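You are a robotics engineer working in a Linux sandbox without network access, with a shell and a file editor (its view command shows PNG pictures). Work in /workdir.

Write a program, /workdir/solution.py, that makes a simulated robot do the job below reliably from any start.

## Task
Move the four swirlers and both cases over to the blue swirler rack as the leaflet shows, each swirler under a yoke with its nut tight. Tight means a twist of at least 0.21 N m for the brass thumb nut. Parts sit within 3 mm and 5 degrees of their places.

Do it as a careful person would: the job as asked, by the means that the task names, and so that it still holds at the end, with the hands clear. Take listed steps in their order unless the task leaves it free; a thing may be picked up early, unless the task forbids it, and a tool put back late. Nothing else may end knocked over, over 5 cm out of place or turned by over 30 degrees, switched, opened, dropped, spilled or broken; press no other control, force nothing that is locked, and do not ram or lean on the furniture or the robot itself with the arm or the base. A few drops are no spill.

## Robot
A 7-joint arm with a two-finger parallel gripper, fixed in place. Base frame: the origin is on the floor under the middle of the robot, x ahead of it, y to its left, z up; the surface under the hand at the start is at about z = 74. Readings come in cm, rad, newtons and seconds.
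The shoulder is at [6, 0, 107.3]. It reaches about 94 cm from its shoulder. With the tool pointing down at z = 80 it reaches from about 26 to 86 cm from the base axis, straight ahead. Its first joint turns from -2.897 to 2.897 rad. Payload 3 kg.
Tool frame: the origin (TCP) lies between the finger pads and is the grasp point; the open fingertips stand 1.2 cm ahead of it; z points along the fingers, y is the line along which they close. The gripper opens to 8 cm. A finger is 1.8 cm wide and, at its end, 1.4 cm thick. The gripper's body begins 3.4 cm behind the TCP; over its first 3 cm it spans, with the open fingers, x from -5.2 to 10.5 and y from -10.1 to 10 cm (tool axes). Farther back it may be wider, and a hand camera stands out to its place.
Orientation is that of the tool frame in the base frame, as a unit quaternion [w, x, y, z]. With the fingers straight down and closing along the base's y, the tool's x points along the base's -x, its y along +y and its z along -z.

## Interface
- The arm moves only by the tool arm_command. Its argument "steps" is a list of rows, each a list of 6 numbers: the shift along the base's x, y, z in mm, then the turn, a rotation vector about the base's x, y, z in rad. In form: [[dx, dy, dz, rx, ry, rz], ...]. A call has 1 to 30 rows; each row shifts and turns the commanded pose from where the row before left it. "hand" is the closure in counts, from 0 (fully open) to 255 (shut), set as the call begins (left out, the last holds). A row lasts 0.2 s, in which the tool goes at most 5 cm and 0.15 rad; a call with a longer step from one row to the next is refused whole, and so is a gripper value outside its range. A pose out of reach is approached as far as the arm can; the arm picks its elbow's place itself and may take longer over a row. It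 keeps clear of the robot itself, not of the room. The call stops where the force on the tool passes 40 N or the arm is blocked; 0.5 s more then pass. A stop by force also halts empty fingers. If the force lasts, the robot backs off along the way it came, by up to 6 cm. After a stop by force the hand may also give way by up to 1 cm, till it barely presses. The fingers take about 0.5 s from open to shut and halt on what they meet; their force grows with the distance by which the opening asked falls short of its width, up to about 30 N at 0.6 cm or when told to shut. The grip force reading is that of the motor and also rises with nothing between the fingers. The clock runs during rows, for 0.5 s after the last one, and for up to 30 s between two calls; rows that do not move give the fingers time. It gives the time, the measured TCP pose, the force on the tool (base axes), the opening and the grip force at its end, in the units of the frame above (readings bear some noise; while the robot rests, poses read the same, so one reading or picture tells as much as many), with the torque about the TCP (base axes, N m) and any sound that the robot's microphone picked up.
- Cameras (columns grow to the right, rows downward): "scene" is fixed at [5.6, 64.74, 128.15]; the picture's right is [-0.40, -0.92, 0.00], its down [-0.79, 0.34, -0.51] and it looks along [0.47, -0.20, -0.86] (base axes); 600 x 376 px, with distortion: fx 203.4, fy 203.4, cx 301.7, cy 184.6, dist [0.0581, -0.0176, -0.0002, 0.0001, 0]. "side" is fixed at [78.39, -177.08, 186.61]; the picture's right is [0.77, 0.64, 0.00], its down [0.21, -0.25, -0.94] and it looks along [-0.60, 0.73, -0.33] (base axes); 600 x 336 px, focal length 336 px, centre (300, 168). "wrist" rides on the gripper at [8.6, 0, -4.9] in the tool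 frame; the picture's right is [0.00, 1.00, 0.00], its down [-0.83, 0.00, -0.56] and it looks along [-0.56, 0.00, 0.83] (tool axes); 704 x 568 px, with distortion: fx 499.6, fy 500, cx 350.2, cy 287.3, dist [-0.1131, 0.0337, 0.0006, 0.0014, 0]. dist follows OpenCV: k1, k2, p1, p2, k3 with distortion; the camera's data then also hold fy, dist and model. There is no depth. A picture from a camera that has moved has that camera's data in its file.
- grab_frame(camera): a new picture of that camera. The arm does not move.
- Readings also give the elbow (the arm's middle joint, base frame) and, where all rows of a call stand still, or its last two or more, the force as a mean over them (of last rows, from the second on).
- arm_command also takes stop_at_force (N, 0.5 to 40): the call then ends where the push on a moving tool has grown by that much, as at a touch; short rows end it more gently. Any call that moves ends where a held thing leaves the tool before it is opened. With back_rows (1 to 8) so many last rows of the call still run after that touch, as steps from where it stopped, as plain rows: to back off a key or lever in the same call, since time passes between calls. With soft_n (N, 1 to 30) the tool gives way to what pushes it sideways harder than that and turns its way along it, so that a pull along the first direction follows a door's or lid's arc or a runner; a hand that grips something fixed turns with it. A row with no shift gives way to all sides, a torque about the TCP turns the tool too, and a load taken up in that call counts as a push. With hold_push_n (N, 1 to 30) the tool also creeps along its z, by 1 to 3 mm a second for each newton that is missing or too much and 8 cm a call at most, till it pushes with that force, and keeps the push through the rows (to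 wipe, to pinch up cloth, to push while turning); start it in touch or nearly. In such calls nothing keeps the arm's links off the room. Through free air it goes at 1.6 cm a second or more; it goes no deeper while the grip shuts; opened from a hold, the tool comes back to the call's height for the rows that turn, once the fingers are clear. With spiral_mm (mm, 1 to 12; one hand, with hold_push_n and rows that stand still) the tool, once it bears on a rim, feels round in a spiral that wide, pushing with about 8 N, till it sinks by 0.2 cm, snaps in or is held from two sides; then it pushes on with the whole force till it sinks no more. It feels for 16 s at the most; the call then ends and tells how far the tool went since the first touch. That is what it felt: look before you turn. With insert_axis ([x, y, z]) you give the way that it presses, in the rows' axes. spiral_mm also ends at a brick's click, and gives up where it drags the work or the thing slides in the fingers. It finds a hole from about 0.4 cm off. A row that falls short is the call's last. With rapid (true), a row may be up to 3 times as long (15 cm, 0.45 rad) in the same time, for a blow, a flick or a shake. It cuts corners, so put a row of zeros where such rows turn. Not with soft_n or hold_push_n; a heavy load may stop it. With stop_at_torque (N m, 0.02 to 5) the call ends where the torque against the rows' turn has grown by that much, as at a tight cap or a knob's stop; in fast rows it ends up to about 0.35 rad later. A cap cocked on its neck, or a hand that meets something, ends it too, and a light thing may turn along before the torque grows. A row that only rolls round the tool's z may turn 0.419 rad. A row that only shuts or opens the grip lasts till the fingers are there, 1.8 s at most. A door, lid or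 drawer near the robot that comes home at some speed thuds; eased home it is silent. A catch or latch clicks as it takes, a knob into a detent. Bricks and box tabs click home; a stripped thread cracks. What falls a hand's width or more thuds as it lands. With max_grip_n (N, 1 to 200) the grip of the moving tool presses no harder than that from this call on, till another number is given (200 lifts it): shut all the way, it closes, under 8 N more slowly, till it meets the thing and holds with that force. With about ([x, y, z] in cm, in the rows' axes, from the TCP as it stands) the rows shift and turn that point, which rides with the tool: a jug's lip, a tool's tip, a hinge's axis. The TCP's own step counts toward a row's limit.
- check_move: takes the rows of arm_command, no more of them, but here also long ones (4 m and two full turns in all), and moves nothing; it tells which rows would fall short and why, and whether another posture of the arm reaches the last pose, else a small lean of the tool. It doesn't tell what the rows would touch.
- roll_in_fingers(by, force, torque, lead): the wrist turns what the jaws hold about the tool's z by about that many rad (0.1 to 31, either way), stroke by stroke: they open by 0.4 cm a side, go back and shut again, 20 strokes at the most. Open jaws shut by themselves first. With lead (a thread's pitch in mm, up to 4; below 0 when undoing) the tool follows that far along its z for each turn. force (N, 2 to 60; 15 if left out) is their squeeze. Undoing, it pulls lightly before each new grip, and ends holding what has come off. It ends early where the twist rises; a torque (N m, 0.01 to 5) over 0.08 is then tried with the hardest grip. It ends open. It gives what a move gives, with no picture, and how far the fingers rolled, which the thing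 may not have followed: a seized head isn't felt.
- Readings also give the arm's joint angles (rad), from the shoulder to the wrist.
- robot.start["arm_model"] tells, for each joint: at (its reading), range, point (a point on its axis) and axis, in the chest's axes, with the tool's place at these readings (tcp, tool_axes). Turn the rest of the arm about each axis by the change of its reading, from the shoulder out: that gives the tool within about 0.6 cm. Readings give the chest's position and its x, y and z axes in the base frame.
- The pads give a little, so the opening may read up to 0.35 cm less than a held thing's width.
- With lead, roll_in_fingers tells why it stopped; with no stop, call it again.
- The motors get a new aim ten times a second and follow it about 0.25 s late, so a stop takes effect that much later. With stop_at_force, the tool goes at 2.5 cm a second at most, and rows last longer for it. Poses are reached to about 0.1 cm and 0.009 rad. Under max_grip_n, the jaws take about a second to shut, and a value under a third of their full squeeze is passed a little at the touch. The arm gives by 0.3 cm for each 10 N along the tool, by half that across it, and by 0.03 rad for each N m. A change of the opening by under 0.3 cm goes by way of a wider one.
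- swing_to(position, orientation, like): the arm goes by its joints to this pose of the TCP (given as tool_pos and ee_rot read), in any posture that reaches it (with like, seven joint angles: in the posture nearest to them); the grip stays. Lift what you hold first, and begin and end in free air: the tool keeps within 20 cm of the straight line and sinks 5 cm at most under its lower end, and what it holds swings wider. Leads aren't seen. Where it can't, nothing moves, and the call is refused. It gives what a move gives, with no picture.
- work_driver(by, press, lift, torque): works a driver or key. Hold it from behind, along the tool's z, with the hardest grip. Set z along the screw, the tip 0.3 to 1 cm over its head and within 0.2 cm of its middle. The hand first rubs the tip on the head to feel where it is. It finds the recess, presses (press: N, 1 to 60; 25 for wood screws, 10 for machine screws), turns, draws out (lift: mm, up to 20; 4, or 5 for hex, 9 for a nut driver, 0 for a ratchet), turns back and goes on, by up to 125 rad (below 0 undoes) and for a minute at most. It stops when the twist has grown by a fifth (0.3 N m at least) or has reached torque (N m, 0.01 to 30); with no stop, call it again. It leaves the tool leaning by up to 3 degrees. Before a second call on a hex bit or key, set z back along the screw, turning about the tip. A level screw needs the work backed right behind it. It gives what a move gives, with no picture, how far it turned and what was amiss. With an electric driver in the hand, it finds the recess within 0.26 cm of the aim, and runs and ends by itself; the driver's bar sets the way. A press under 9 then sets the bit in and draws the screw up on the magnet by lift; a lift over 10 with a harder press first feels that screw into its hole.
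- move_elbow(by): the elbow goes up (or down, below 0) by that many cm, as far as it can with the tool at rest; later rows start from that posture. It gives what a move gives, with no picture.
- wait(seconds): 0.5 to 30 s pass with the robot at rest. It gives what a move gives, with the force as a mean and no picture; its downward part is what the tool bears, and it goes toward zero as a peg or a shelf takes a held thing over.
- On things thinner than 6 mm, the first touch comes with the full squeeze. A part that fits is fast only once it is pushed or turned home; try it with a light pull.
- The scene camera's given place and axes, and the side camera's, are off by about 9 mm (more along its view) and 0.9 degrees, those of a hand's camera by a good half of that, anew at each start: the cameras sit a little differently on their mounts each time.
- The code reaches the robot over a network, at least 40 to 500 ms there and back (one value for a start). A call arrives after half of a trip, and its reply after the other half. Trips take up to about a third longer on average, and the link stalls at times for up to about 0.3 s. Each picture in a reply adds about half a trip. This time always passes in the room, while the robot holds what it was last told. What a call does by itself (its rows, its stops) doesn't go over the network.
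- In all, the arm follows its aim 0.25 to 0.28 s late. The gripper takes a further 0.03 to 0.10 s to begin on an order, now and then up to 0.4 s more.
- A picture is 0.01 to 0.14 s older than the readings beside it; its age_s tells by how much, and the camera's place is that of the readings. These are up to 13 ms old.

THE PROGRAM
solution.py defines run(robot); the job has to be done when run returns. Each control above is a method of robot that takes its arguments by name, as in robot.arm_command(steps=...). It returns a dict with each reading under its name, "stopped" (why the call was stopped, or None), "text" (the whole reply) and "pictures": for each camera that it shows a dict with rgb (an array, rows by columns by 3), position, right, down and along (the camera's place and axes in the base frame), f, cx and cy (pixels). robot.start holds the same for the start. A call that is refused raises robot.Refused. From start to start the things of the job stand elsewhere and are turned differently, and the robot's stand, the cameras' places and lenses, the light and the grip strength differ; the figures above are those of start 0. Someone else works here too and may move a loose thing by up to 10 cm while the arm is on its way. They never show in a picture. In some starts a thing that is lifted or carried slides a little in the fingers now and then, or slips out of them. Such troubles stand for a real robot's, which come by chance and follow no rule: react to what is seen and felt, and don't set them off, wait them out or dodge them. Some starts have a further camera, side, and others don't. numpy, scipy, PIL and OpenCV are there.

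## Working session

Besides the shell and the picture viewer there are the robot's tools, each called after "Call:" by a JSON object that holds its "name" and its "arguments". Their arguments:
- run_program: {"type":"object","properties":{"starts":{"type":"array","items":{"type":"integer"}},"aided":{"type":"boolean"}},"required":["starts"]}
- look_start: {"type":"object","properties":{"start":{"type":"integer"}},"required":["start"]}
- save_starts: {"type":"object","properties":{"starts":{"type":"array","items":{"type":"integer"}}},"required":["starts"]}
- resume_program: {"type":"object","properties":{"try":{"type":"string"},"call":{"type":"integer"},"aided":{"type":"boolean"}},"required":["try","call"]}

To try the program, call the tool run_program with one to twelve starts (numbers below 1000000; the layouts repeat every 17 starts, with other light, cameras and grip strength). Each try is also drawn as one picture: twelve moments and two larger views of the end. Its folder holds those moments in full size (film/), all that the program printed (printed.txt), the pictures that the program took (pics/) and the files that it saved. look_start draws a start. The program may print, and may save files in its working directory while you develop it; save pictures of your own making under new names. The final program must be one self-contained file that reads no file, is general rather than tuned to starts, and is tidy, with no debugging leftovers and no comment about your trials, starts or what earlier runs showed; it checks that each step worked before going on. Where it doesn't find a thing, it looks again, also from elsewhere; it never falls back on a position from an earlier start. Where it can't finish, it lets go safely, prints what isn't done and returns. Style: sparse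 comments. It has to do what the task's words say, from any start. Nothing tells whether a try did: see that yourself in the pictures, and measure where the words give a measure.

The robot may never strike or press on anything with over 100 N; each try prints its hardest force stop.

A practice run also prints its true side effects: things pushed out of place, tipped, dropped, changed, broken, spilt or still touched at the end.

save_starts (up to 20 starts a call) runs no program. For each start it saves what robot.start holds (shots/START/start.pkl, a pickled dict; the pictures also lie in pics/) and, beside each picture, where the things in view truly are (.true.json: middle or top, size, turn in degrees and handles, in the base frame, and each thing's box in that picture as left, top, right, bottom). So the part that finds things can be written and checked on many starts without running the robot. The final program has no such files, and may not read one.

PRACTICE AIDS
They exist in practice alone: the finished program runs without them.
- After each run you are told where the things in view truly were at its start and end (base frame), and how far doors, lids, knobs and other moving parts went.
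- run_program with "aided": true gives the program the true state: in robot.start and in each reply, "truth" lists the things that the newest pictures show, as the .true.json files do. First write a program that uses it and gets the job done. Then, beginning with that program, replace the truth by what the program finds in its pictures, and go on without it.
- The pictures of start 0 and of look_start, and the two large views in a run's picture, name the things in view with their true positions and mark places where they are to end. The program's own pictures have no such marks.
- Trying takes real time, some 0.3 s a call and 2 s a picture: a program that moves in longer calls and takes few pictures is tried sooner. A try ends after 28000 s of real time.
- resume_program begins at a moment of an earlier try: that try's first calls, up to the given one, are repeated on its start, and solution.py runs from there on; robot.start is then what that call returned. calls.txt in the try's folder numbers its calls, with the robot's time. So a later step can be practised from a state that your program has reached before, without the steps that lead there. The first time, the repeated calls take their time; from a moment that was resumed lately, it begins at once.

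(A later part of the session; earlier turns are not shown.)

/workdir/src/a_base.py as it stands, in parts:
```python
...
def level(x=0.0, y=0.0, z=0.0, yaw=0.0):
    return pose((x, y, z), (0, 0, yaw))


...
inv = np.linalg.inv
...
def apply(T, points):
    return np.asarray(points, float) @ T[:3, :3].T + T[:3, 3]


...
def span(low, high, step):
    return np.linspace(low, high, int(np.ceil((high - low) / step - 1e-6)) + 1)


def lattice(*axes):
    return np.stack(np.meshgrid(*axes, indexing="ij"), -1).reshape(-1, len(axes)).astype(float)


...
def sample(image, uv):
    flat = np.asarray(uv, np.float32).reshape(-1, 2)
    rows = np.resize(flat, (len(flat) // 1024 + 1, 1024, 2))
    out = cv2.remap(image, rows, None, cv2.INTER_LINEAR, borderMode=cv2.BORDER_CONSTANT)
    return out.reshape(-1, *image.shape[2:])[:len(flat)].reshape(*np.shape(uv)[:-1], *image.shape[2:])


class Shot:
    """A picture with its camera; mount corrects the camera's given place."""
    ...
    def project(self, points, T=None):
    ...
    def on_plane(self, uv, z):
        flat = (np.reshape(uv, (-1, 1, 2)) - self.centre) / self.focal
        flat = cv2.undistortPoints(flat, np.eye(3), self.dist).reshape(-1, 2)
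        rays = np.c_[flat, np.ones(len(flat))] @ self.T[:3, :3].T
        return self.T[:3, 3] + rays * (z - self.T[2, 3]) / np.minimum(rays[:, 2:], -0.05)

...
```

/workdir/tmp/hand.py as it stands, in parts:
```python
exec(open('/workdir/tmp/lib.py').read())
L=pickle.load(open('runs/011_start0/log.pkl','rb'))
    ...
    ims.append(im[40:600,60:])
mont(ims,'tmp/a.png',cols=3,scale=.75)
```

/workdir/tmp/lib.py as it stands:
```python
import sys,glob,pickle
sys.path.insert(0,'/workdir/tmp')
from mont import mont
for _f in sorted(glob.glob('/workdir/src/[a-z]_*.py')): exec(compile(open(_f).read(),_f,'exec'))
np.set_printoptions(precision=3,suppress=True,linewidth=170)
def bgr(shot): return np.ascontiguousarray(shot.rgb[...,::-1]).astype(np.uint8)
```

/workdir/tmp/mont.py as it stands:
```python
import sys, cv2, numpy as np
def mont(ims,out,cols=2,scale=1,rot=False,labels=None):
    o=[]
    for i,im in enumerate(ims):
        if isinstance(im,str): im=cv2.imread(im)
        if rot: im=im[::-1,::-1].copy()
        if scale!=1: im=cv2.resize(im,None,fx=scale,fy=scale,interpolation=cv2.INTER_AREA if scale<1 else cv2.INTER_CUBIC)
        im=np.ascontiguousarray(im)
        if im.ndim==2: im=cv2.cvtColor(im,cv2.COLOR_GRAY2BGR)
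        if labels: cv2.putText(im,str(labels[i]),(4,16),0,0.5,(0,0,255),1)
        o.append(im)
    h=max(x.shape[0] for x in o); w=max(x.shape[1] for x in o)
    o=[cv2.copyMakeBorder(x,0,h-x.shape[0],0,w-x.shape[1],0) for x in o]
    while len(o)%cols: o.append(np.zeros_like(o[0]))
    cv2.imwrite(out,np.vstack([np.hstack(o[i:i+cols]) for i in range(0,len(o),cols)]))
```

Call:
{"name": "run_program", "arguments": {"starts": [5,8,9,10,12,15,33,36,37,40,45,41], "aided": true}}

```text
start 5: the program ran to its end; ended at 34 s after 24 calls; force stops 0; side effects: none; picture: runs/012_start5/film.png
truly, at the start (base frame, cm): small swirler middle [19.5, 78.2, 77.1], turned -107.0 degrees; neck yoke middle [0.1, 58.0, 74.5], turned -164.0 degrees; small swirler middle [5.1, 70.4, 77.1], turned -14.0 degrees; neck yoke middle [21.1, 39.1, 74.5], turned 52.0 degrees; small swirler middle [9.9, 63.8, 77.1], turned -115.0 degrees; neck yoke middle [28.6, 27.2, 74.5], turned 88.0 degrees; small swirler middle [15.2, 69.4, 77.1], turned -139.0 degrees; neck yoke middle [37.8, 16.7, 74.5], turned -132.0 degrees; pin case middle [51.0, 19.7, 75.9], turned -41.0 degrees; target case middle [54.3, 29.8, 75.9], turned -56.0 degrees; brass thumb nut middle [69.6, 26.5, 74.8], turned -55.0 degrees; brass thumb nut middle [58.5, 17.7, 74.8], turned -126.0 degrees; brass thumb nut middle [65.7, 41.1, 74.8], turned -108.0 degrees; brass thumb nut middle [39.6, 22.3, 74.8], turned 131.0 degrees; leaflet middle [45.9, 59.7, 91.3], turned -45.0 degrees; blue swirler rack middle [31.8, 45.7, 77.4], turned -45.0 degrees
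truly, at the end (base frame, cm): small swirler middle [19.5, 78.2, 77.1], turned -107.0 degrees; neck yoke middle [0.1, 58.0, 74.5], turned -164.0 degrees; small swirler middle [5.1, 70.4, 77.1], turned -14.0 degrees; neck yoke middle [21.1, 39.1, 74.5], turned 52.0 degrees; small swirler middle [9.9, 63.8, 77.1], turned -115.0 degrees; neck yoke middle [28.6, 27.2, 74.5], turned 88.0 degrees; small swirler middle [15.2, 69.4, 77.1], turned -139.0 degrees; neck yoke middle [37.8, 16.7, 74.5], turned -132.0 degrees; pin case middle [51.0, 19.7, 75.9], turned -41.0 degrees; target case middle [54.3, 29.8, 75.9], turned -56.0 degrees; brass thumb nut middle [69.6, 26.5, 74.8], turned -55.0 degrees; brass thumb nut middle [58.5, 17.7, 74.8], turned -126.0 degrees; brass thumb nut middle [65.7, 41.1, 74.8], turned -108.0 degrees; brass thumb nut middle [39.6, 22.3, 74.8], turned 131.0 degrees; leaflet middle [45.9, 59.7, 91.3], turned -45.0 degrees; grey t-shirt middle [66.4, -5.4, 75.1], its own corners (two of the hem, then the upper outer ends) [[80.7, -17.5, 74.2], [91.0, 7.3, 74.2], [66.7, 14.8, 74.1], [57.1, -26.6, 74.1]], the middle of its top edge [45.4, -5.2, 74.9], 45% lying open

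start 8: the program ran to its end; ended at 33 s after 24 calls; force stops 0; side effects: none; picture: runs/012_start8/film.png
truly, at the start (base frame, cm): small swirler middle [19.0, 70.8, 77.1], turned -81.0 degrees; neck yoke middle [10.1, 45.8, 74.5], turned -136.0 degrees; small swirler middle [8.1, 75.4, 77.1], turned -7.0 degrees; neck yoke middle [17.3, 49.2, 74.5], turned 60.0 degrees; small swirler middle [5.3, 65.0, 77.1], turned -159.0 degrees; neck yoke middle [28.8, 37.4, 74.5], turned -115.0 degrees; small swirler middle [24.8, 82.5, 77.1], turned -106.0 degrees; neck yoke middle [39.7, 24.3, 74.5], turned 36.0 degrees; pin case middle [57.2, 21.0, 75.9], turned -32.0 degrees; target case middle [64.5, 31.8, 75.9], turned -65.0 degrees; brass thumb nut middle [71.3, 40.3, 74.8], turned 163.0 degrees; brass thumb nut middle [56.7, 33.7, 74.8], turned 143.0 degrees; brass thumb nut middle [47.8, 25.7, 74.8], turned -10.0 degrees; brass thumb nut middle [50.0, 12.8, 74.8], turned 101.0 degrees; blue swirler rack middle [35.4, 49.2, 77.4], turned -45.0 degrees
truly, at the end (base frame, cm): small swirler middle [19.0, 70.8, 77.1], turned -81.0 degrees; neck yoke middle [10.1, 45.8, 74.5], turned -136.0 degrees; small swirler middle [8.1, 75.4, 77.1], turned -7.0 degrees; neck yoke middle [17.3, 49.2, 74.5], turned 60.0 degrees; small swirler middle [5.3, 65.0, 77.1], turned -159.0 degrees; neck yoke middle [28.8, 37.4, 74.5], turned -115.0 degrees; small swirler middle [24.8, 82.5, 77.1], turned -106.0 degrees; neck yoke middle [39.7, 24.3, 74.5], turned 36.0 degrees; pin case middle [57.2, 21.0, 75.9], turned -32.0 degrees; target case middle [64.5, 31.8, 75.9], turned -65.0 degrees; brass thumb nut middle [71.3, 40.3, 74.8], turned 163.0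 degrees; brass thumb nut middle [56.7, 33.7, 74.8], turned 143.0 degrees; brass thumb nut middle [47.8, 25.7, 74.8], turned -10.0 degrees; brass thumb nut middle [50.0, 12.8, 74.8], turned 101.0 degrees; leaflet middle [49.4, 63.3, 91.3], turned -45.0 degrees; grey t-shirt middle [69.9, -1.8, 75.1], its own corners (two of the hem, then the upper outer ends) [[84.2, -14.0, 74.2], [94.5, 10.8, 74.2], [70.2, 18.3, 74.1], [60.6, -23.0, 74.1]], the middle of its top edge [48.9, -1.7, 74.9], 45% lying open

start 9: the program ran to its end; ended at 36 s after 24 calls; force stops 0; side effects: none; picture: runs/012_start9/film.png
truly, at the start (base frame, cm): small swirler middle [15.7, 74.5, 77.1], turned 58.0 degrees; neck yoke middle [5.0, 58.3, 74.5], turned 29.0 degrees; small swirler middle [4.1, 74.7, 77.1], turned 92.0 degrees; neck yoke middle [18.5, 48.2, 74.5], turned 49.0 degrees; small swirler middle [26.1, 80.6, 77.1], turned -23.0 degrees; neck yoke middle [30.9, 34.3, 74.5], turned -132.0 degrees; small swirler middle [11.4, 67.1, 77.1], turned 41.0 degrees; neck yoke middle [42.2, 19.5, 74.5], turned 40.0 degrees; pin case middle [61.1, 24.2, 75.9], turned -162.0 degrees; target case middle [74.2, 41.7, 75.9], turned 103.0 degrees; brass thumb nut middle [50.6, 12.2, 74.8], turned -4.0 degrees; brass thumb nut middle [50.8, 25.6, 74.8], turned -40.0 degrees; brass thumb nut middle [57.3, 34.6, 74.8], turned 101.0 degrees; brass thumb nut middle [54.7, 18.0, 74.8], turned 31.0 degrees; grey t-shirt middle [69.9, -1.8, 75.1], its own corners (two of the hem, then the upper outer ends) [[84.2, -14.0, 74.2], [94.5, 10.8, 74.2], [70.2, 18.3, 74.1], [60.6, -23.0, 74.1]], the middle of its top edge [48.9, -1.7, 74.9], 45% lying open
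truly, at the end (base frame, cm): small swirler middle [15.7, 74.5, 77.1], turned 58.0 degrees; neck yoke middle [5.0, 58.3, 74.5], turned 29.0 degrees; small swirler middle [4.1, 74.7, 77.1], turned 92.0 degrees; neck yoke middle [18.5, 48.2, 74.5], turned 49.0 degrees; small swirler middle [26.1, 80.6, 77.1], turned -23.0 degrees; neck yoke middle [30.9, 34.3, 74.5], turned -132.0 degrees; small swirler middle [11.4, 67.1, 77.1], turned 41.0 degrees; neck yoke middle [42.2, 19.5, 74.5], turned 40.0 degrees; pin case middle [61.1, 24.2, 75.9], turned -162.0 degrees; target case middle [74.2, 41.7, 75.9], turned 103.0 degrees; brass thumb nut middle [50.6, 12.2, 74.8], turned -4.0 degrees; brass thumb nut middle [50.8, 25.6, 74.8], turned -40.0 degrees; brass thumb nut middle [57.3, 34.6, 74.8], turned 101.0 degrees; brass thumb nut middle [54.7, 18.0, 74.8], turned 31.0 degrees; leaflet middle [49.5, 63.8, 91.3], turned -45.0 degrees; grey t-shirt middle [69.9, -1.8, 75.1], its own corners (two of the hem, then the upper outer ends) [[84.2, -14.0, 74.2], [94.5, 10.8, 74.2], [70.2, 18.3, 74.1], [60.6, -23.0, 74.1]], the middle of its top edge [48.9, -1.7, 74.9], 45% lying open

start 10: the program ran to its end; ended at 29 s after 24 calls; force stops 0; side effects: none; picture: runs/012_start10/film.png
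truly, at the start (base frame, cm): small swirler middle [12.2, 49.8, 77.1], turned -54.0 degrees; neck yoke middle [6.6, 43.3, 74.5], turned 29.0 degrees; small swirler middle [16.0, 57.2, 77.1], turned 76.0 degrees; neck yoke middle [16.3, 32.4, 74.5], turned 64.0 degrees; small swirler middle [20.1, 65.7, 77.1], turned -166.0 degrees; neck yoke middle [28.1, 22.5, 74.5], turned -157.0 degrees; small swirler middle [6.7, 61.9, 77.1], turned -66.0 degrees; neck yoke middle [41.1, 9.9, 74.5], turned 42.0 degrees; pin case middle [56.1, 6.5, 75.9], turned -40.0 degrees; target case middle [63.1, 12.8, 75.9], turned -100.0 degrees; brass thumb nut middle [47.8, 11.5, 74.8], turned -41.0 degrees; brass thumb nut middle [54.3, 17.7, 74.8], turned -16.0 degrees; brass thumb nut middle [71.5, 32.4, 74.8], turned 71.0 degrees; brass thumb nut middle [64.7, 26.4, 74.8], turned 165.0 degrees; blue swirler rack middle [35.4, 35.1, 77.4], turned -45.0 degrees; leaflet middle [49.4, 49.1, 91.3], turned -45.0 degrees
truly, at the end (base frame, cm): small swirler middle [12.2, 49.8, 77.1], turned -54.0 degrees; neck yoke middle [6.6, 43.3, 74.5], turned 29.0 degrees; small swirler middle [16.0, 57.2, 77.1], turned 76.0 degrees; neck yoke middle [16.3, 32.4, 74.5], turned 64.0 degrees; small swirler middle [20.1, 65.7, 77.1], turned -166.0 degrees; neck yoke middle [28.1, 22.5, 74.5], turned -157.0 degrees; small swirler middle [6.7, 61.9, 77.1], turned -66.0 degrees; neck yoke middle [41.1, 9.9, 74.5], turned 42.0 degrees; pin case middle [56.1, 6.5, 75.9], turned -40.0 degrees; target case middle [63.1, 12.8, 75.9], turned -100.0 degrees; brass thumb nut middle [47.8, 11.5, 74.8], turned -41.0 degrees; brass thumb nut middle [54.3, 17.7, 74.8], turned -16.0 degrees; brass thumb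 nut middle [71.5, 32.4, 74.8], turned 71.0 degrees; brass thumb nut middle [64.7, 26.4, 74.8], turned 165.0 degrees; leaflet middle [49.4, 49.1, 91.3], turned -45.0 degrees; grey t-shirt middle [69.9, -16.0, 75.1], its own corners (two of the hem, then the upper outer ends) [[84.2, -28.2, 74.2], [94.5, -3.3, 74.2], [70.2, 4.2, 74.1], [60.6, -37.2, 74.1]], the middle of its top edge [48.9, -15.8, 74.9], 45% lying open

start 12: the program ran to its end; ended at 32 s after 24 calls; force stops 0; side effects: none; picture: runs/012_start12/film.png
truly, at the start (base frame, cm): small swirler middle [31.4, 77.6, 77.1], turned 107.0 degrees; neck yoke middle [7.5, 53.0, 74.5], turned -123.0 degrees; small swirler middle [17.9, 79.8, 77.1], turned 103.0 degrees; neck yoke middle [22.2, 39.3, 74.5], turned 41.0 degrees; small swirler middle [20.9, 68.5, 77.1], turned -51.0 degrees; neck yoke middle [30.3, 25.1, 74.5], turned 37.0 degrees; small swirler middle [1.6, 66.1, 77.1], turned -136.0 degrees; neck yoke middle [43.0, 15.8, 74.5], turned 43.0 degrees; pin case middle [54.8, 14.0, 75.9], turned -137.0 degrees; target case middle [65.5, 23.7, 75.9], turned 13.0 degrees; brass thumb nut middle [53.2, 23.2, 74.8], turned -44.0 degrees; brass thumb nut middle [35.7, 15.3, 74.8], turned 60.0 degrees; brass thumb nut middle [72.4, 29.4, 74.8], turned 117.0 degrees; brass thumb nut middle [62.4, 16.5, 74.8], turned -128.0 degrees
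truly, at the end (base frame, cm): small swirler middle [31.4, 77.6, 77.1], turned 107.0 degrees; neck yoke middle [7.5, 53.0, 74.5], turned -123.0 degrees; small swirler middle [17.9, 79.8, 77.1], turned 103.0 degrees; neck yoke middle [22.2, 39.3, 74.5], turned 41.0 degrees; small swirler middle [20.9, 68.5, 77.1], turned -51.0 degrees; neck yoke middle [30.3, 25.1, 74.5], turned 37.0 degrees; small swirler middle [1.6, 66.1, 77.1], turned -136.0 degrees; neck yoke middle [43.0, 15.8, 74.5], turned 43.0 degrees; pin case middle [54.8, 14.0, 75.9], turned -137.0 degrees; target case middle [65.5, 23.7, 75.9], turned 13.0 degrees; brass thumb nut middle [53.2, 23.2, 74.8], turned -44.0 degrees; brass thumb nut middle [35.7, 15.3, 74.8], turned 60.0 degrees; brass thumb nut middle [72.4, 29.4, 74.8], turned 117.0 degrees; brass thumb nut middle [62.4, 16.5, 74.8], turned -128.0 degrees; leaflet middle [49.4, 56.2, 91.3], turned -45.0 degrees; grey t-shirt middle [69.9, -8.9, 75.1], its own corners (two of the hem, then the upper outer ends) [[84.2, -21.1, 74.2], [94.5, 3.8, 74.2], [70.2, 11.2, 74.1], [60.6, -30.1, 74.1]], the middle of its top edge [48.9, -8.8, 74.9], 45% lying open

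start 15: the program ran to its end; ended at 32 s after 24 calls; force stops 0; side effects: none; picture: runs/012_start15/film.png
truly, at the start (base frame, cm): neck yoke middle [34.0, 35.0, 74.5], turned 14.0 degrees; small swirler middle [43.1, 39.2, 77.1], turned 14.0 degrees; neck yoke middle [34.9, 19.6, 74.5], turned -35.0 degrees; small swirler middle [50.9, 35.9, 77.1], turned 92.0 degrees; neck yoke middle [36.5, -0.1, 74.5], turned -1.0 degrees; small swirler middle [55.1, 43.0, 77.1], turned -20.0 degrees; neck yoke middle [34.7, -18.4, 74.5], turned -8.0 degrees; pin case middle [44.0, -26.7, 75.9], turned -88.0 degrees; target case middle [56.9, -22.0, 75.9], turned -107.0 degrees; brass thumb nut middle [72.7, -23.8, 74.8], turned -71.0 degrees; brass thumb nut middle [42.4, -16.6, 74.8], turned 157.0 degrees; brass thumb nut middle [57.8, -14.8, 74.8], turned -111.0 degrees; brass thumb nut middle [31.2, 3.4, 74.8], turned -7.0 degrees; blue swirler rack middle [49.8, 9.8, 77.4], turned -90.0 degrees; leaflet middle [69.9, 8.5, 91.3], turned -90.0 degrees
truly, at the end (base frame, cm): neck yoke middle [34.0, 35.0, 74.5], turned 14.0 degrees; small swirler middle [43.1, 39.2, 77.1], turned 14.0 degrees; neck yoke middle [34.9, 19.6, 74.5], turned -35.0 degrees; small swirler middle [50.9, 35.9, 77.1], turned 92.0 degrees; neck yoke middle [36.5, -0.1, 74.5], turned -1.0 degrees; small swirler middle [55.1, 43.0, 77.1], turned -20.0 degrees; neck yoke middle [34.7, -18.4, 74.5], turned -8.0 degrees; pin case middle [44.0, -26.7, 75.9], turned -88.0 degrees; target case middle [56.9, -22.0, 75.9], turned -107.0 degrees; brass thumb nut middle [72.7, -23.8, 74.8], turned -71.0 degrees; brass thumb nut middle [42.4, -16.6, 74.8], turned 157.0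 degrees; brass thumb nut middle [57.8, -14.8, 74.8], turned -111.0 degrees; brass thumb nut middle [31.2, 3.4, 74.8], turned -7.0 degrees; leaflet middle [69.9, 8.5, 91.3], turned -90.0 degrees; grey t-shirt middle [38.1, -50.7, 75.1], its own corners (two of the hem, then the upper outer ends) [[39.7, -69.5, 74.2], [64.5, -59.2, 74.2], [52.6, -36.7, 74.1], [16.5, -59.1, 74.1]], the middle of its top edge [23.4, -35.8, 74.9], 45% lying open; blue swirler rack middle [49.8, 9.8, 77.4], turned -90.0 degrees

start 33: the program ran to its end; ended at 27 s after 24 calls; force stops 0; side effects: none; picture: runs/012_start33/film.png
truly, at the start (base frame, cm): small swirler middle [41.7, 36.4, 77.1], turned -114.0 degrees; neck yoke middle [74.4, 48.2, 74.5], turned 147.0 degrees; small swirler middle [47.1, 44.5, 77.1], turned -137.0 degrees; neck yoke middle [42.1, 15.8, 74.5], turned -2.0 degrees; small swirler middle [55.1, 38.2, 77.1], turned -81.0 degrees; neck yoke middle [41.6, 1.8, 74.5], turned 2.0 degrees; small swirler middle [38.1, 45.8, 77.1], turned 107.0 degrees; neck yoke middle [41.1, -16.0, 74.5], turned -2.0 degrees; pin case middle [51.4, -28.2, 75.9], turned 157.0 degrees; target case middle [60.0, -25.4, 75.9], turned -76.0 degrees; brass thumb nut middle [53.2, -17.6, 74.8], turned 71.0 degrees; brass thumb nut middle [63.8, -16.7, 74.8], turned -8.0 degrees; brass thumb nut middle [71.6, -21.2, 74.8], turned 156.0 degrees; brass thumb nut middle [35.5, -5.0, 74.8], turned 84.0 degrees; blue swirler rack middle [54.8, 9.8, 77.4], turned -90.0 degrees; leaflet middle [74.7, 9.8, 91.3], turned -90.0 degrees
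truly, at the end (base frame, cm): small swirler middle [41.7, 36.4, 77.1], turned -114.0 degrees; neck yoke middle [74.4, 48.2, 74.5], turned 147.0 degrees; small swirler middle [47.1, 44.5, 77.1], turned -137.0 degrees; neck yoke middle [42.1, 15.8, 74.5], turned -2.0 degrees; small swirler middle [55.1, 38.2, 77.1], turned -81.0 degrees; neck yoke middle [41.6, 1.8, 74.5], turned 2.0 degrees; small swirler middle [38.1, 45.8, 77.1], turned 107.0 degrees; neck yoke middle [41.1, -16.0, 74.5], turned -2.0 degrees; pin case middle [51.4, -28.2, 75.9], turned 157.0 degrees; target case middle [60.0, -25.4, 75.9], turned -76.0 degrees; brass thumb nut middle [53.2, -17.6, 74.8], turned 71.0 degrees; brass thumb nut middle [63.8, -16.7, 74.8], turned -8.0 degrees; brass thumb nut middle [71.6, -21.2, 74.8], turned 156.0 degrees; brass thumb nut middle [35.5, -5.0, 74.8], turned 84.0 degrees; leaflet middle [74.7, 9.8, 91.3], turned -90.0 degrees; grey t-shirt middle [43.1, -50.7, 75.1], its own corners (two of the hem, then the upper outer ends) [[44.7, -69.5, 74.2], [69.5, -59.2, 74.2], [57.6, -36.7, 74.1], [21.5, -59.1, 74.1]], the middle of its top edge [28.4, -35.8, 74.9], 45% lying open

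start 36: the program ran to its end; ended at 34 s after 24 calls; force stops 0; side effects: none; picture: runs/012_start36/film.png
truly, at the start (base frame, cm): small swirler middle [22.7, 56.8, 77.1], turned -157.0 degrees; neck yoke middle [26.6, 31.3, 74.5], turned -151.0 degrees; small swirler middle [13.1, 63.3, 77.1], turned 77.0 degrees; neck yoke middle [32.8, 37.1, 74.5], turned -133.0 degrees; small swirler middle [33.9, 63.2, 77.1], turned 73.0 degrees; neck yoke middle [38.7, 25.7, 74.5], turned -22.0 degrees; small swirler middle [29.3, 70.2, 77.1], turned 170.0 degrees; neck yoke middle [52.7, 13.5, 74.5], turned 46.0 degrees; pin case middle [68.7, 11.1, 75.9], turned -86.0 degrees; target case middle [79.7, 30.1, 75.9], turned -108.0 degrees; brass thumb nut middle [69.4, 26.1, 74.8], turned -46.0 degrees; brass thumb nut middle [63.6, 3.6, 74.8], turned 154.0 degrees; brass thumb nut middle [45.1, 13.3, 74.8], turned 135.0 degrees; brass thumb nut middle [60.3, -2.0, 74.8], turned 1.0 degrees; blue swirler rack middle [46.0, 38.6, 77.4], turned -45.0 degrees; leaflet middle [60.0, 52.7, 91.3], turned -45.0 degrees
truly, at the end (base frame, cm): small swirler middle [22.7, 56.8, 77.1], turned -157.0 degrees; neck yoke middle [26.6, 31.3, 74.5], turned -151.0 degrees; small swirler middle [13.1, 63.3, 77.1], turned 77.0 degrees; neck yoke middle [32.8, 37.1, 74.5], turned -133.0 degrees; small swirler middle [33.9, 63.2, 77.1], turned 73.0 degrees; neck yoke middle [38.7, 25.7, 74.5], turned -22.0 degrees; small swirler middle [29.3, 70.2, 77.1], turned 170.0 degrees; neck yoke middle [52.7, 13.5, 74.5], turned 46.0 degrees; pin case middle [68.7, 11.1, 75.9], turned -86.0 degrees; target case middle [79.7, 30.1, 75.9], turned -108.0 degrees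; brass thumb nut middle [69.4, 26.1, 74.8], turned -46.0 degrees; brass thumb nut middle [63.6, 3.6, 74.8], turned 154.0 degrees; brass thumb nut middle [45.1, 13.3, 74.8], turned 135.0 degrees; brass thumb nut middle [60.3, -2.0, 74.8], turned 1.0 degrees; leaflet middle [60.0, 52.7, 91.3], turned -45.0 degrees; grey t-shirt middle [80.5, -12.5, 75.1], its own corners (two of the hem, then the upper outer ends) [[94.9, -24.6, 74.2], [105.1, 0.2, 74.2], [80.9, 7.7, 74.1], [71.2, -33.7, 74.1]], the middle of its top edge [59.5, -12.3, 74.9], 45% lying open

start 37: the program ran to its end; ended at 37 s after 24 calls; force stops 0; side effects: none; picture: runs/012_start37/film.png
truly, at the start (base frame, cm): small swirler middle [12.0, 64.2, 77.1], turned -50.0 degrees; neck yoke middle [9.6, 56.0, 74.5], turned 33.0 degrees; small swirler middle [18.9, 72.6, 77.1], turned 91.0 degrees; neck yoke middle [19.9, 44.2, 74.5], turned 98.0 degrees; small swirler middle [23.9, 80.7, 77.1], turned 62.0 degrees; neck yoke middle [29.1, 33.7, 74.5], turned 62.0 degrees; small swirler middle [9.1, 74.9, 77.1], turned 9.0 degrees; neck yoke middle [43.0, 22.9, 74.5], turned 43.0 degrees; pin case middle [48.8, 25.9, 75.9], turned -130.0 degrees; target case middle [68.2, 37.4, 75.9], turned -91.0 degrees; brass thumb nut middle [56.6, 18.5, 74.8], turned 68.0 degrees; brass thumb nut middle [52.3, 31.5, 74.8], turned 12.0 degrees; brass thumb nut middle [36.4, 21.3, 74.8], turned -179.0 degrees; brass thumb nut middle [71.6, 45.8, 74.8], turned 44.0 degrees
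truly, at the end (base frame, cm): small swirler middle [12.0, 64.2, 77.1], turned -50.0 degrees; neck yoke middle [9.6, 56.0, 74.5], turned 33.0 degrees; small swirler middle [18.9, 72.6, 77.1], turned 91.0 degrees; neck yoke middle [19.9, 44.2, 74.5], turned 98.0 degrees; small swirler middle [23.9, 80.7, 77.1], turned 62.0 degrees; neck yoke middle [29.1, 33.7, 74.5], turned 62.0 degrees; small swirler middle [9.1, 74.9, 77.1], turned 9.0 degrees; neck yoke middle [43.0, 22.9, 74.5], turned 43.0 degrees; pin case middle [48.8, 25.9, 75.9], turned -130.0 degrees; target case middle [68.2, 37.4, 75.9], turned -91.0 degrees; brass thumb nut middle [56.6, 18.5, 74.8], turned 68.0 degrees; brass thumb nut middle [52.3, 31.5, 74.8], turned 12.0 degrees; brass thumb nut middle [36.4, 21.3, 74.8], turned -179.0 degrees; brass thumb nut middle [71.6, 45.8, 74.8], turned 44.0 degrees; leaflet middle [49.4, 63.3, 91.3], turned -45.0 degrees; grey t-shirt middle [69.9, -1.8, 75.1], its own corners (two of the hem, then the upper outer ends) [[84.2, -14.0, 74.2], [94.5, 10.8, 74.2], [70.2, 18.3, 74.1], [60.6, -23.0, 74.1]], the middle of its top edge [48.9, -1.7, 74.9], 45% lying open

start 40: the program ran to its end; ended at 29 s after 24 calls; force stops 0; side effects: none; picture: runs/012_start40/film.png
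truly, at the start (base frame, cm): small swirler middle [27.9, 41.0, 77.1], turned 63.0 degrees; neck yoke middle [9.0, 53.9, 74.5], turned -91.0 degrees; small swirler middle [17.3, 60.0, 77.1], turned 149.0 degrees; neck yoke middle [23.2, 34.4, 74.5], turned -137.0 degrees; small swirler middle [25.4, 63.1, 77.1], turned -5.0 degrees; neck yoke middle [37.6, 31.4, 74.5], turned 44.0 degrees; small swirler middle [27.1, 82.0, 77.1], turned 115.0 degrees; neck yoke middle [50.7, 11.5, 74.5], turned 52.0 degrees; pin case middle [62.3, 16.2, 75.9], turned -45.0 degrees; target case middle [81.7, 29.8, 75.9], turned 40.0 degrees; brass thumb nut middle [57.0, 20.3, 74.8], turned 21.0 degrees; brass thumb nut middle [66.5, 12.0, 74.8], turned -113.0 degrees; brass thumb nut middle [67.1, 24.8, 74.8], turned -122.0 degrees; brass thumb nut middle [40.2, 20.0, 74.8], turned -169.0 degrees
truly, at the end (base frame, cm): small swirler middle [27.9, 41.0, 77.1], turned 63.0 degrees; neck yoke middle [9.0, 53.9, 74.5], turned -91.0 degrees; small swirler middle [17.3, 60.0, 77.1], turned 149.0 degrees; neck yoke middle [23.2, 34.4, 74.5], turned -137.0 degrees; small swirler middle [25.4, 63.1, 77.1], turned -5.0 degrees; neck yoke middle [37.6, 31.4, 74.5], turned 44.0 degrees; small swirler middle [27.1, 82.0, 77.1], turned 115.0 degrees; neck yoke middle [50.7, 11.5, 74.5], turned 52.0 degrees; pin case middle [62.3, 16.2, 75.9], turned -45.0 degrees; target case middle [81.7, 29.8, 75.9], turned 40.0 degrees; brass thumb nut middle [57.0, 20.3, 74.8], turned 21.0 degrees; brass thumb nut middle [66.5, 12.0, 74.8], turned -113.0 degrees; brass thumb nut middle [67.1, 24.8, 74.8], turned -122.0 degrees; brass thumb nut middle [40.2, 20.0, 74.8], turned -169.0 degrees;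 leaflet middle [56.5, 56.2, 91.3], turned -45.0 degrees; grey t-shirt middle [77.0, -8.9, 75.1], its own corners (two of the hem, then the upper outer ends) [[91.3, -21.1, 74.2], [101.6, 3.8, 74.2], [77.3, 11.2, 74.1], [67.7, -30.1, 74.1]], the middle of its top edge [56.0, -8.8, 74.9], 45% lying open

start 45: the program ran to its end; ended at 33 s after 24 calls; force stops 0; side effects: none; picture: runs/012_start45/film.png
truly, at the start (base frame, cm): small swirler middle [4.7, 57.2, 77.1], turned -147.0 degrees; neck yoke middle [-6.7, 58.8, 74.5], turned 40.0 degrees; small swirler middle [-5.8, 71.0, 77.1], turned -95.0 degrees; neck yoke middle [12.4, 45.0, 74.5], turned -163.0 degrees; small swirler middle [9.9, 79.7, 77.1], turned 126.0 degrees; neck yoke middle [23.2, 35.5, 74.5], turned 44.0 degrees; small swirler middle [6.6, 66.2, 77.1], turned 28.0 degrees; neck yoke middle [35.2, 26.5, 74.5], turned 41.0 degrees; pin case middle [49.4, 21.6, 75.9], turned 93.0 degrees; target case middle [58.5, 34.4, 75.9], turned -47.0 degrees; brass thumb nut middle [34.3, 16.1, 74.8], turned 103.0 degrees; brass thumb nut middle [42.9, 29.7, 74.8], turned -145.0 degrees; brass thumb nut middle [63.2, 50.3, 74.8], turned 61.0 degrees; brass thumb nut middle [45.2, 15.5, 74.8], turned -35.0 degrees; blue swirler rack middle [28.3, 49.2, 77.4], turned -45.0 degrees
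truly, at the end (base frame, cm): small swirler middle [4.7, 57.2, 77.1], turned -147.0 degrees; neck yoke middle [-6.7, 58.8, 74.5], turned 40.0 degrees; small swirler middle [-5.8, 71.0, 77.1], turned -95.0 degrees; neck yoke middle [12.4, 45.0, 74.5], turned -163.0 degrees; small swirler middle [9.9, 79.7, 77.1], turned 126.0 degrees; neck yoke middle [23.2, 35.5, 74.5], turned 44.0 degrees; small swirler middle [6.6, 66.2, 77.1], turned 28.0 degrees; neck yoke middle [35.2, 26.5, 74.5], turned 41.0 degrees; pin case middle [49.4, 21.6, 75.9], turned 93.0 degrees; target case middle [58.5, 34.4, 75.9], turned -47.0 degrees; brass thumb nut middle [34.3, 16.1, 74.8], turned 103.0 degrees; brass thumb nut middle [42.9, 29.7, 74.8], turned -145.0 degrees; brass thumb nut middle [63.2, 50.3, 74.8], turned 61.0 degrees; brass thumb nut middle [45.2, 15.5, 74.8], turned -35.0 degrees; leaflet middle [42.3, 63.3, 91.3], turned -45.0 degrees; grey t-shirt middle [62.8, -1.8, 75.1], its own corners (two of the hem, then the upper outer ends) [[77.2, -14.0, 74.2], [87.4, 10.8, 74.2], [63.2, 18.3, 74.1], [53.5, -23.0, 74.1]], the middle of its top edge [41.8, -1.7, 74.9], 45% lying open

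start 41: the program ran to its end; ended at 34 s after 24 calls; force stops 0; side effects: none; picture: runs/012_start41/film.png
truly, at the start (base frame, cm): small swirler middle [33.2, 82.0, 77.1], turned 0.0 degrees; neck yoke middle [14.1, 64.0, 74.5], turned -149.0 degrees; small swirler middle [33.5, 68.9, 77.1], turned -158.0 degrees; neck yoke middle [30.9, 46.4, 74.5], turned 46.0 degrees; small swirler middle [22.3, 53.3, 77.1], turned 46.0 degrees; neck yoke middle [42.8, 35.6, 74.5], turned 67.0 degrees; small swirler middle [22.4, 67.0, 77.1], turned -29.0 degrees; neck yoke middle [51.7, 26.4, 74.5], turned 136.0 degrees; pin case middle [83.0, 25.7, 75.9], turned 131.0 degrees; target case middle [65.6, 25.0, 75.9], turned -148.0 degrees; brass thumb nut middle [81.9, 42.0, 74.8], turned -132.0 degrees; brass thumb nut middle [56.3, 20.6, 74.8], turned 111.0 degrees; brass thumb nut middle [76.0, 29.8, 74.8], turned 164.0 degrees; brass thumb nut middle [72.6, 21.3, 74.8], turned -95.0 degrees
truly, at the end (base frame, cm): small swirler middle [33.2, 82.0, 77.1], turned 0.0 degrees; neck yoke middle [14.1, 64.0, 74.5], turned -149.0 degrees; small swirler middle [33.5, 68.9, 77.1], turned -158.0 degrees; neck yoke middle [30.9, 46.4, 74.5], turned 46.0 degrees; small swirler middle [22.3, 53.3, 77.1], turned 46.0 degrees; neck yoke middle [42.8, 35.6, 74.5], turned 67.0 degrees; small swirler middle [22.4, 67.0, 77.1], turned -29.0 degrees; neck yoke middle [51.7, 26.4, 74.5], turned 136.0 degrees; pin case middle [83.0, 25.7, 75.9], turned 131.0 degrees; target case middle [65.6, 25.0, 75.9], turned -148.0 degrees; brass thumb nut middle [81.9, 42.0, 74.8], turned -132.0 degrees; brass thumb nut middle [56.3, 20.6, 74.8], turned 111.0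 degrees; brass thumb nut middle [76.0, 29.8, 74.8], turned 164.0 degrees; brass thumb nut middle [72.6, 21.3, 74.8], turned -95.0 degrees; leaflet middle [63.5, 63.3, 91.3], turned -45.0 degrees; grey t-shirt middle [84.0, -1.8, 75.1], its own corners (two of the hem, then the upper outer ends) [[98.4, -14.0, 74.2], [108.6, 10.8, 74.2], [84.4, 18.3, 74.1], [74.7, -23.0, 74.1]], the middle of its top edge [63.1, -1.7, 74.9], 45% lying open
```

```bash
cd /workdir && cat >> tmp/lib.py <<'E'
KIND={'small swirler':'swirler','neck yoke':'yoke','brass thumb nut':'nut','pin case':'pin case','target case':'target case'}
def true_parts(truth):
    out=[]
    for t in truth or ():
        if t['name'] in KIND and 'centre' in t:
            c=t['centre']; out.append((KIND[t['name']],level(c[0],c[1],t['foot_top_z'][0],np.radians(t['yaw']+90)),t))
    return out
def shot_of(l): return Shot(l['pic'],l['mount'],l['tool'],l['opening'])
E
python3 - <<'E'
exec(open('/workdir/tmp/lib.py').read())
ims=[]
for s in (41,45):
    L=pickle.load(open(f'runs/012_start{s}/log.pkl','rb'))
    ims+=[l['pic']['rgb'][::-1,::-1,::-1] for l in L if l['tag']=='survey']
mont(ims,'tmp/a.png',cols=5,scale=.55)
pts={'swirler':[(r*np.cos(a),r*np.sin(a),z) for r,z in((1.1,6.2),(0,4.5),(2.3,2.8),(0,1)) for a in range(6)],'yoke':[(x,0,1) for x in (-3.5,-2.5,2.5,3.5)],'nut':[(.9*np.cos(a),.9*np.sin(a),1.5) for a in range(6)],'pin case':[(x,y,3.8) for x in(-2.5,2.5) for y in (-1,1)]}
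pts['target case']=pts['pin case']
for f in sorted(glob.glob('runs/01[02]_*/log.pkl')):
    L=pickle.load(open(f,'rb')); acc={k:[] for k in list(pts)+['table','finger']}
    for l in L:
        s=shot_of(l)
        for k,T,_ in true_parts(l['truth']): acc[k]+=[c for c in sample(s.rgb,s.project(apply(T,pts[k]))) if c.sum()>0]
        acc['table']+=[c for c in sample(s.rgb,s.project(apply(l['rack'],lattice(span(-25,25,2),span(-18,-8,2),[0])))) if c.sum()>0]
        acc['finger']+=[s.rgb[530,40],s.rgb[530,680]]
    t=np.median(acc['table'],0)
    def d(k):
        a=np.array(acc[k])/t; return f"{k[:4]} {np.median(a[:,0]):.2f} {np.median(a[:,1]/a[:,0]):.2f} {np.median(a[:,2]/a[:,0]):.2f}"
    print(f[14:16],t.round(),*[d(k) for k in acc if k!='table'],sep='|')
E
```

```text
0/|[164. 163. 151.]|swir 0.70 1.02 1.08|yoke 0.37 1.03 1.14|nut 0.84 0.80 0.38|pin  1.01 0.40 0.40|targ 1.25 1.02 1.09|fing 0.84 1.03 1.12
1/|[148. 146. 138.]|swir 0.66 1.02 1.10|yoke 0.35 1.03 1.15|nut 0.88 0.81 0.39|pin  0.99 0.38 0.38|targ 1.29 1.02 1.09|fing 0.85 1.02 1.10
11|[142. 144. 129.]|swir 0.66 1.02 1.11|yoke 0.36 1.04 1.17|nut 1.02 0.84 0.48|pin  1.09 0.45 0.48|targ 1.42 1.02 1.11|fing 0.89 1.03 1.13
13|[188. 177. 160.]|swir 0.64 1.01 1.09|yoke 0.36 1.03 1.14|nut 0.85 0.82 0.41|pin  0.94 0.47 0.49|targ 1.17 1.02 1.09|fing 0.86 1.03 1.12
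14|[166. 161. 155.]|swir 0.73 1.02 1.09|yoke 0.32 1.03 1.17|nut 0.71 0.80 0.40|pin  0.92 0.36 0.37|targ 1.00 1.02 1.09|fing 0.71 1.04 1.14
17|[157. 143. 123.]|swir 0.71 1.01 1.09|yoke 0.34 1.01 1.12|nut 0.79 0.79 0.36|pin  0.98 0.38 0.38|targ 1.28 1.02 1.10|fing 0.86 1.01 1.08
2/|[164. 153. 131.]|swir 0.66 1.01 1.06|yoke 0.38 1.03 1.13|nut 0.97 0.84 0.47|pin  1.01 0.51 0.53|targ 1.15 1.02 1.09|fing 0.83 1.02 1.10
3/|[176. 165. 154.]|swir 0.64 1.02 1.08|yoke 0.38 1.02 1.13|nut 0.89 0.83 0.45|pin  0.98 0.50 0.52|targ 1.20 1.02 1.09|fing 0.84 1.03 1.12
31|[209. 193. 170.]|swir 0.58 1.01 1.05|yoke 0.39 1.02 1.13|nut 0.89 0.83 0.47|pin  1.01 0.47 0.48|targ 1.12 1.02 1.08|fing 0.83 1.03 1.12
4/|[142. 135. 117.]|swir 0.68 1.02 1.09|yoke 0.36 1.02 1.14|nut 0.82 0.79 0.37|pin  0.95 1.01 1.07|targ 1.33 1.02 1.10|fing 0.89 1.04 1.13
6/|[146. 139. 126.]|swir 0.64 1.02 1.09|yoke 0.33 1.03 1.15|nut 0.70 0.79 0.37|pin  0.97 0.39 0.39|targ 0.25 1.03 1.09|fing 0.70 1.03 1.14
7/|[173. 163. 144.]|swir 0.66 1.01 1.05|yoke 0.38 1.02 1.13|nut 0.88 0.81 0.40|pin  0.97 0.42 0.43|targ 1.24 1.02 1.09|fing 0.78 1.03 1.12
10|[151. 150. 145.]|swir 0.54 1.02 1.10|yoke 0.35 1.03 1.15|nut 0.88 0.80 0.36|pin  0.99 0.38 0.38|targ 1.25 1.03 1.09|fing 0.98 1.05 1.13
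12|[141. 141. 129.]|swir 0.57 1.02 1.09|yoke 0.33 1.04 1.17|nut 0.96 0.79 0.35|pin  1.04 0.37 0.37|targ 1.22 1.03 1.10|fing 0.92 1.05 1.17
15|[186. 186. 174.]|swir 0.49 1.02 1.10|yoke 0.38 1.03 1.14|nut 0.87 0.80 0.36|pin  0.97 0.38 0.39|targ 1.19 1.02 1.09|fing 1.01 1.04 1.12
33|[173. 163. 152.]|swir 0.64 1.02 1.09|yoke 0.36 1.02 1.14|nut 0.94 0.81 0.38|pin  1.09 0.38 0.38|targ 1.31 1.02 1.08|fing 0.52 1.04 1.14
36|[185. 177. 162.]|swir 0.59 1.01 1.08|yoke 0.38 1.02 1.13|nut 0.86 0.79 0.36|pin  1.00 0.38 0.38|targ 1.07 1.02 1.08|fing 0.88 1.04 1.11
37|[179. 171. 154.]|swir 0.65 1.02 1.10|yoke 0.36 1.03 1.14|nut 0.95 0.80 0.37|pin  1.04 0.39 0.39|targ 1.13 1.03 1.10|fing 0.73 1.04 1.15
40|[174. 166. 151.]|swir 0.58 1.01 1.07|yoke 0.40 1.02 1.13|nut 0.90 0.79 0.34|pin  0.98 0.38 0.38|targ 1.08 1.02 1.08|fing 0.78 1.04 1.14
41|[167. 170. 151.]|swir 0.55 1.02 1.08|yoke 0.36 1.02 1.14|nut 0.88 0.80 0.35|pin  0.88 0.35 0.34|targ 1.24 1.02 1.10|fing 0.90 1.05 1.15
45|[168. 151. 134.]|swir 0.67 1.01 1.06|yoke 0.37 1.01 1.12|nut 0.99 0.81 0.36|pin  1.01 0.38 0.37|targ 1.12 1.02 1.08|fing 0.76 1.04 1.13
5/|[180. 176. 161.]|swir 0.62 1.03 1.09|yoke 0.37 1.04 1.15|nut 0.80 0.81 0.36|pin  0.96 0.38 0.38|targ 1.14 1.03 1.09|fing 0.87 1.05 1.16
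8/|[158. 154. 136.]|swir 0.62 1.01 1.08|yoke 0.35 1.03 1.14|nut 1.02 0.80 0.35|pin  1.15 0.38 0.38|targ 1.26 1.02 1.09|fing 0.95 1.03 1.11
9/|[163. 160. 138.]|swir 0.59 1.01 1.07|yoke 0.36 1.03 1.12|nut 0.99 0.80 0.35|pin  1.05 0.37 0.37|targ 1.26 1.02 1.09|fing 0.51 1.05 1.14
```

View /workdir/tmp/a.png

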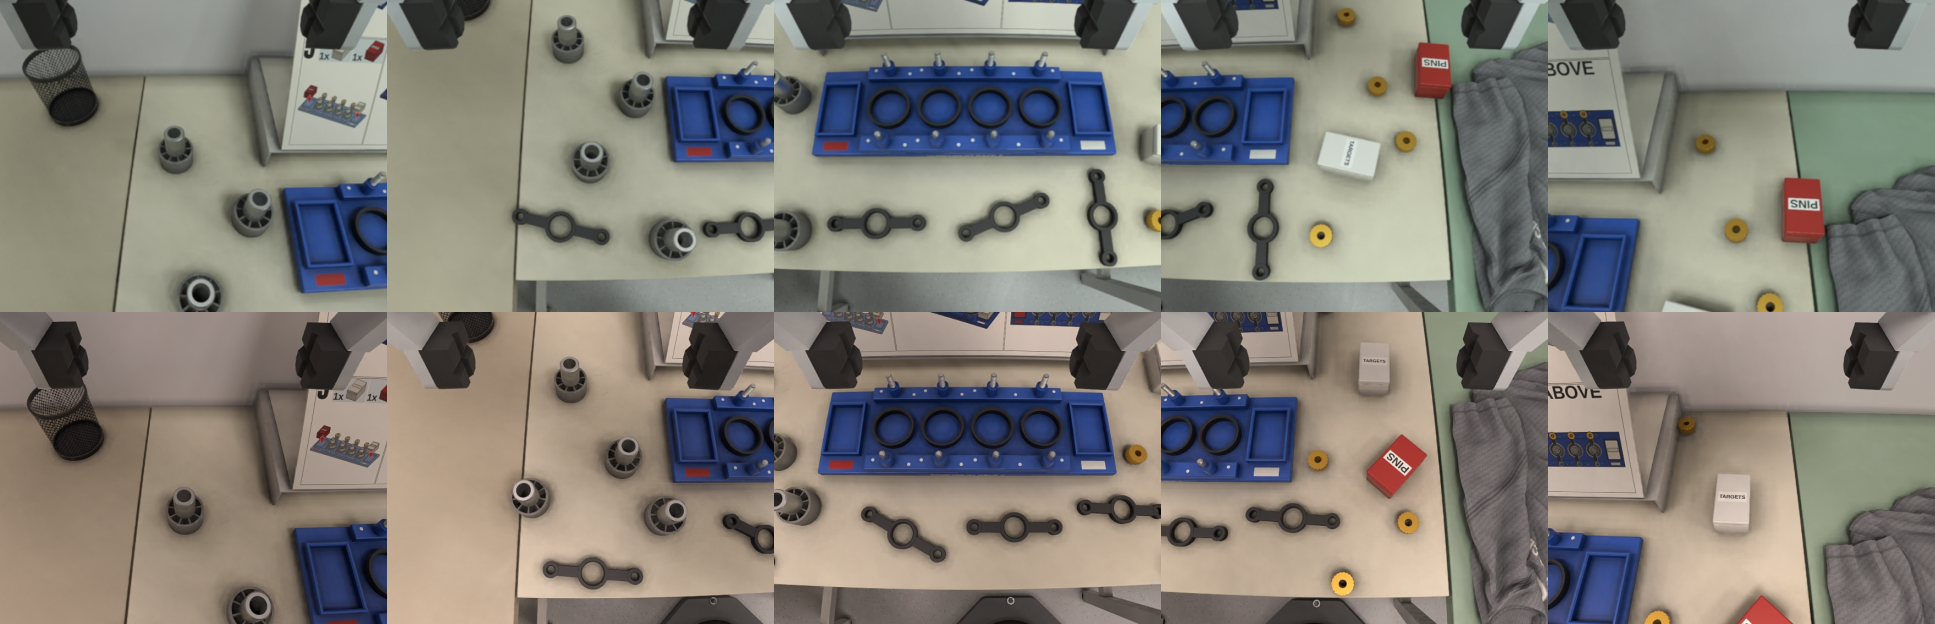

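```bash
cd /workdir && cat > tmp/stand.py <<'E'
exec(open('/workdir/tmp/lib.py').read())
def line(im,s,T,a,b,col,k):
    uv=s.project(apply(T,np.linspace(a,b,20)))
    cv2.polylines(im,[((uv+.5)*k-.5).round().astype(np.int32)],False,col,1)
ims=[]
for f,i,c in (('012_start45',11,(22,20,4)),('010_start4',7,(-22,20,4)),('012_start45',7,(-22,20,4))):
    l=pickle.load(open(f'runs/{f}/log.pkl','rb'))[i]; s=shot_of(l); k=2
    im=cv2.resize(bgr(s),None,fx=k,fy=k,interpolation=cv2.INTER_CUBIC); T=l['rack']
    line(im,s,T,(-60,31,0),(60,31,0),(0,0,255),k)
    for u in (-21,21): line(im,s,T,(u,10.25,4),(u,29.5,30.5),(0,255,0),k)
    for u in (-22,22):
        line(im,s,T,(u,9,0),(u,30,0),(255,0,0),k); line(im,s,T,(u,9,4),(u,30,4),(255,0,0),k)
        line(im,s,T,(u,9,0),(u,9,4),(255,0,0),k); line(im,s,T,(u,30,0),(u,30,4),(255,0,0),k)
    line(im,s,T,(-21,10.25,4),(21,10.25,4),(0,255,0),k)
    ims.append(cv2.getRectSubPix(im,(640,640),tuple(s.project(apply(T,c))*k)))
mont(ims,'tmp/a.png',cols=3)
L=pickle.load(open(f'runs/012_start45/log.pkl','rb'))
def P(i,x,y): 
    l=L[7+i]; uv=np.array([703-(x-387*i)/.55,567-(y-312)/.55]); return apply(inv(l['rack']),shot_of(l).on_plane(uv,74))[0][:2].round(1)
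print(P(0,151,408),P(1,520,596),P(3,1449,595),P(4,1789,413),P(0,80,441))
E
python3 tmp/stand.py
```

```text
[-41.1  29.7] [-40.5 -20.8] [ 40.9 -20.8] [41.4 29.6] [-52.2  22.1]
```

View /workdir/tmp/a.png

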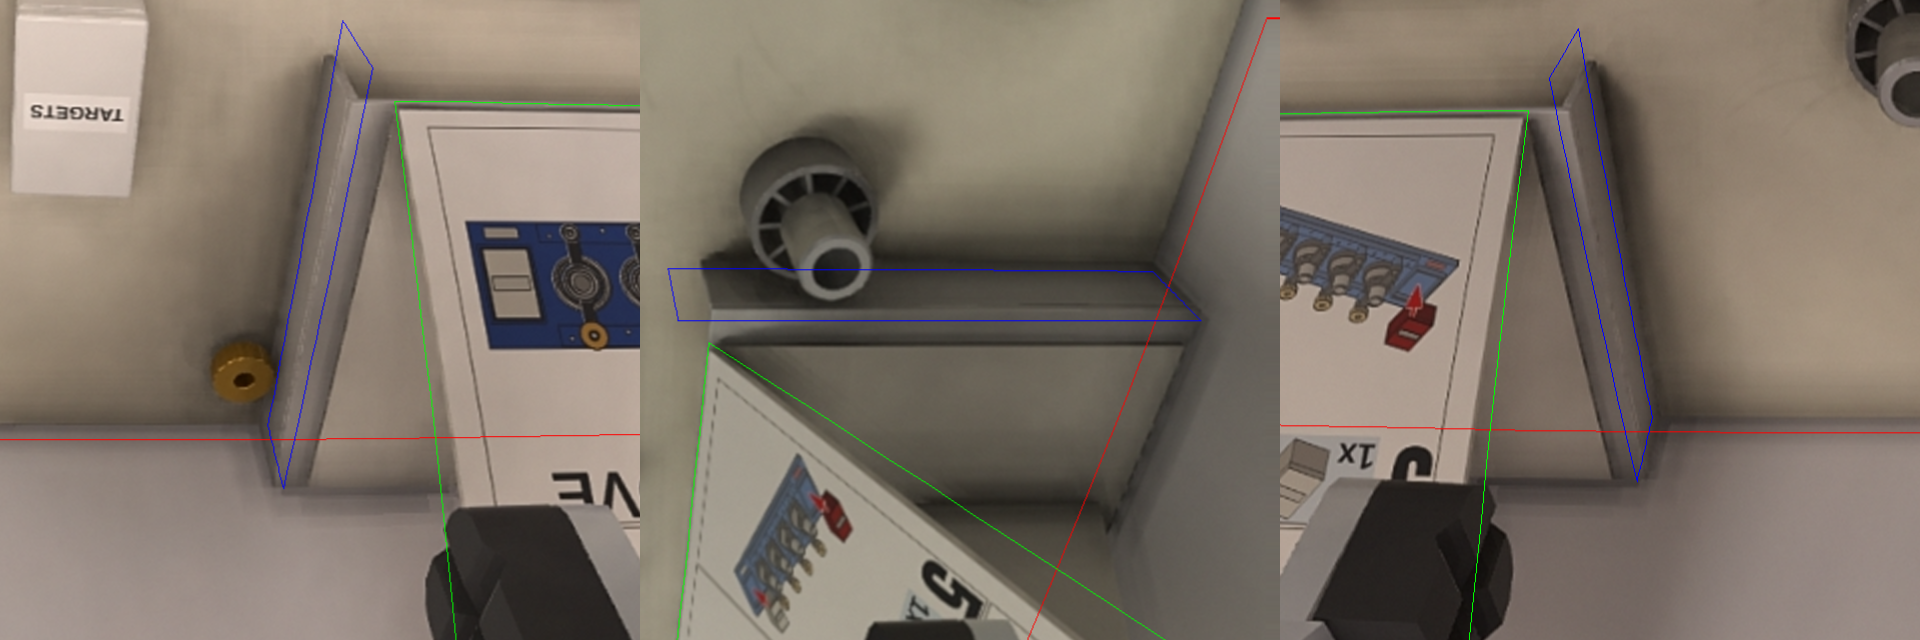

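```bash
cd /workdir && python3 - <<'E'
exec(open('/workdir/tmp/lib.py').read())
ims=[]
for f,i,u in (('010_start4',7,-21),('010_start14',7,-21),('010_start1',7,-21)):
    l=pickle.load(open(f'runs/{f}/log.pkl','rb'))[i]; s=shot_of(l); k=18
    V=np.arange(6,34,1/k); Z=np.arange(30,-2,-1/k)
    P=lattice([u],V,Z); im=sample(bgr(s),s.project(apply(l['rack'],P))).reshape(len(V),len(Z),3).transpose(1,0,2).copy()
    for v in range(6,34,2):
        for z in range(0,30,2): cv2.circle(im,((v-6)*k,(30-z)*k),2 if v%10==0 and z%10==0 else 1,(0,0,255),-1)
    ims.append(im)
ims.append(cv2.resize(cv2.imread('start0/pics/000_side.png')[60:240,200:420],None,fx=3,fy=3,interpolation=cv2.INTER_CUBIC))
mont(ims,'tmp/a.png',cols=4,scale=.7)
print([t for t in pickle.load(open(f'runs/012_start45/log.pkl','rb'))[11]['truth'] if t['name']=='leaflet'])
E
```

```text
[{'name': 'leaflet', 'centre': [42.3, 63.3, 91.3], 'size': [42.0, 19.3, 26.5], 'yaw': -45.0, 'tilt': 0, 'foot_top_z': [78.0, 104.5]}]
```

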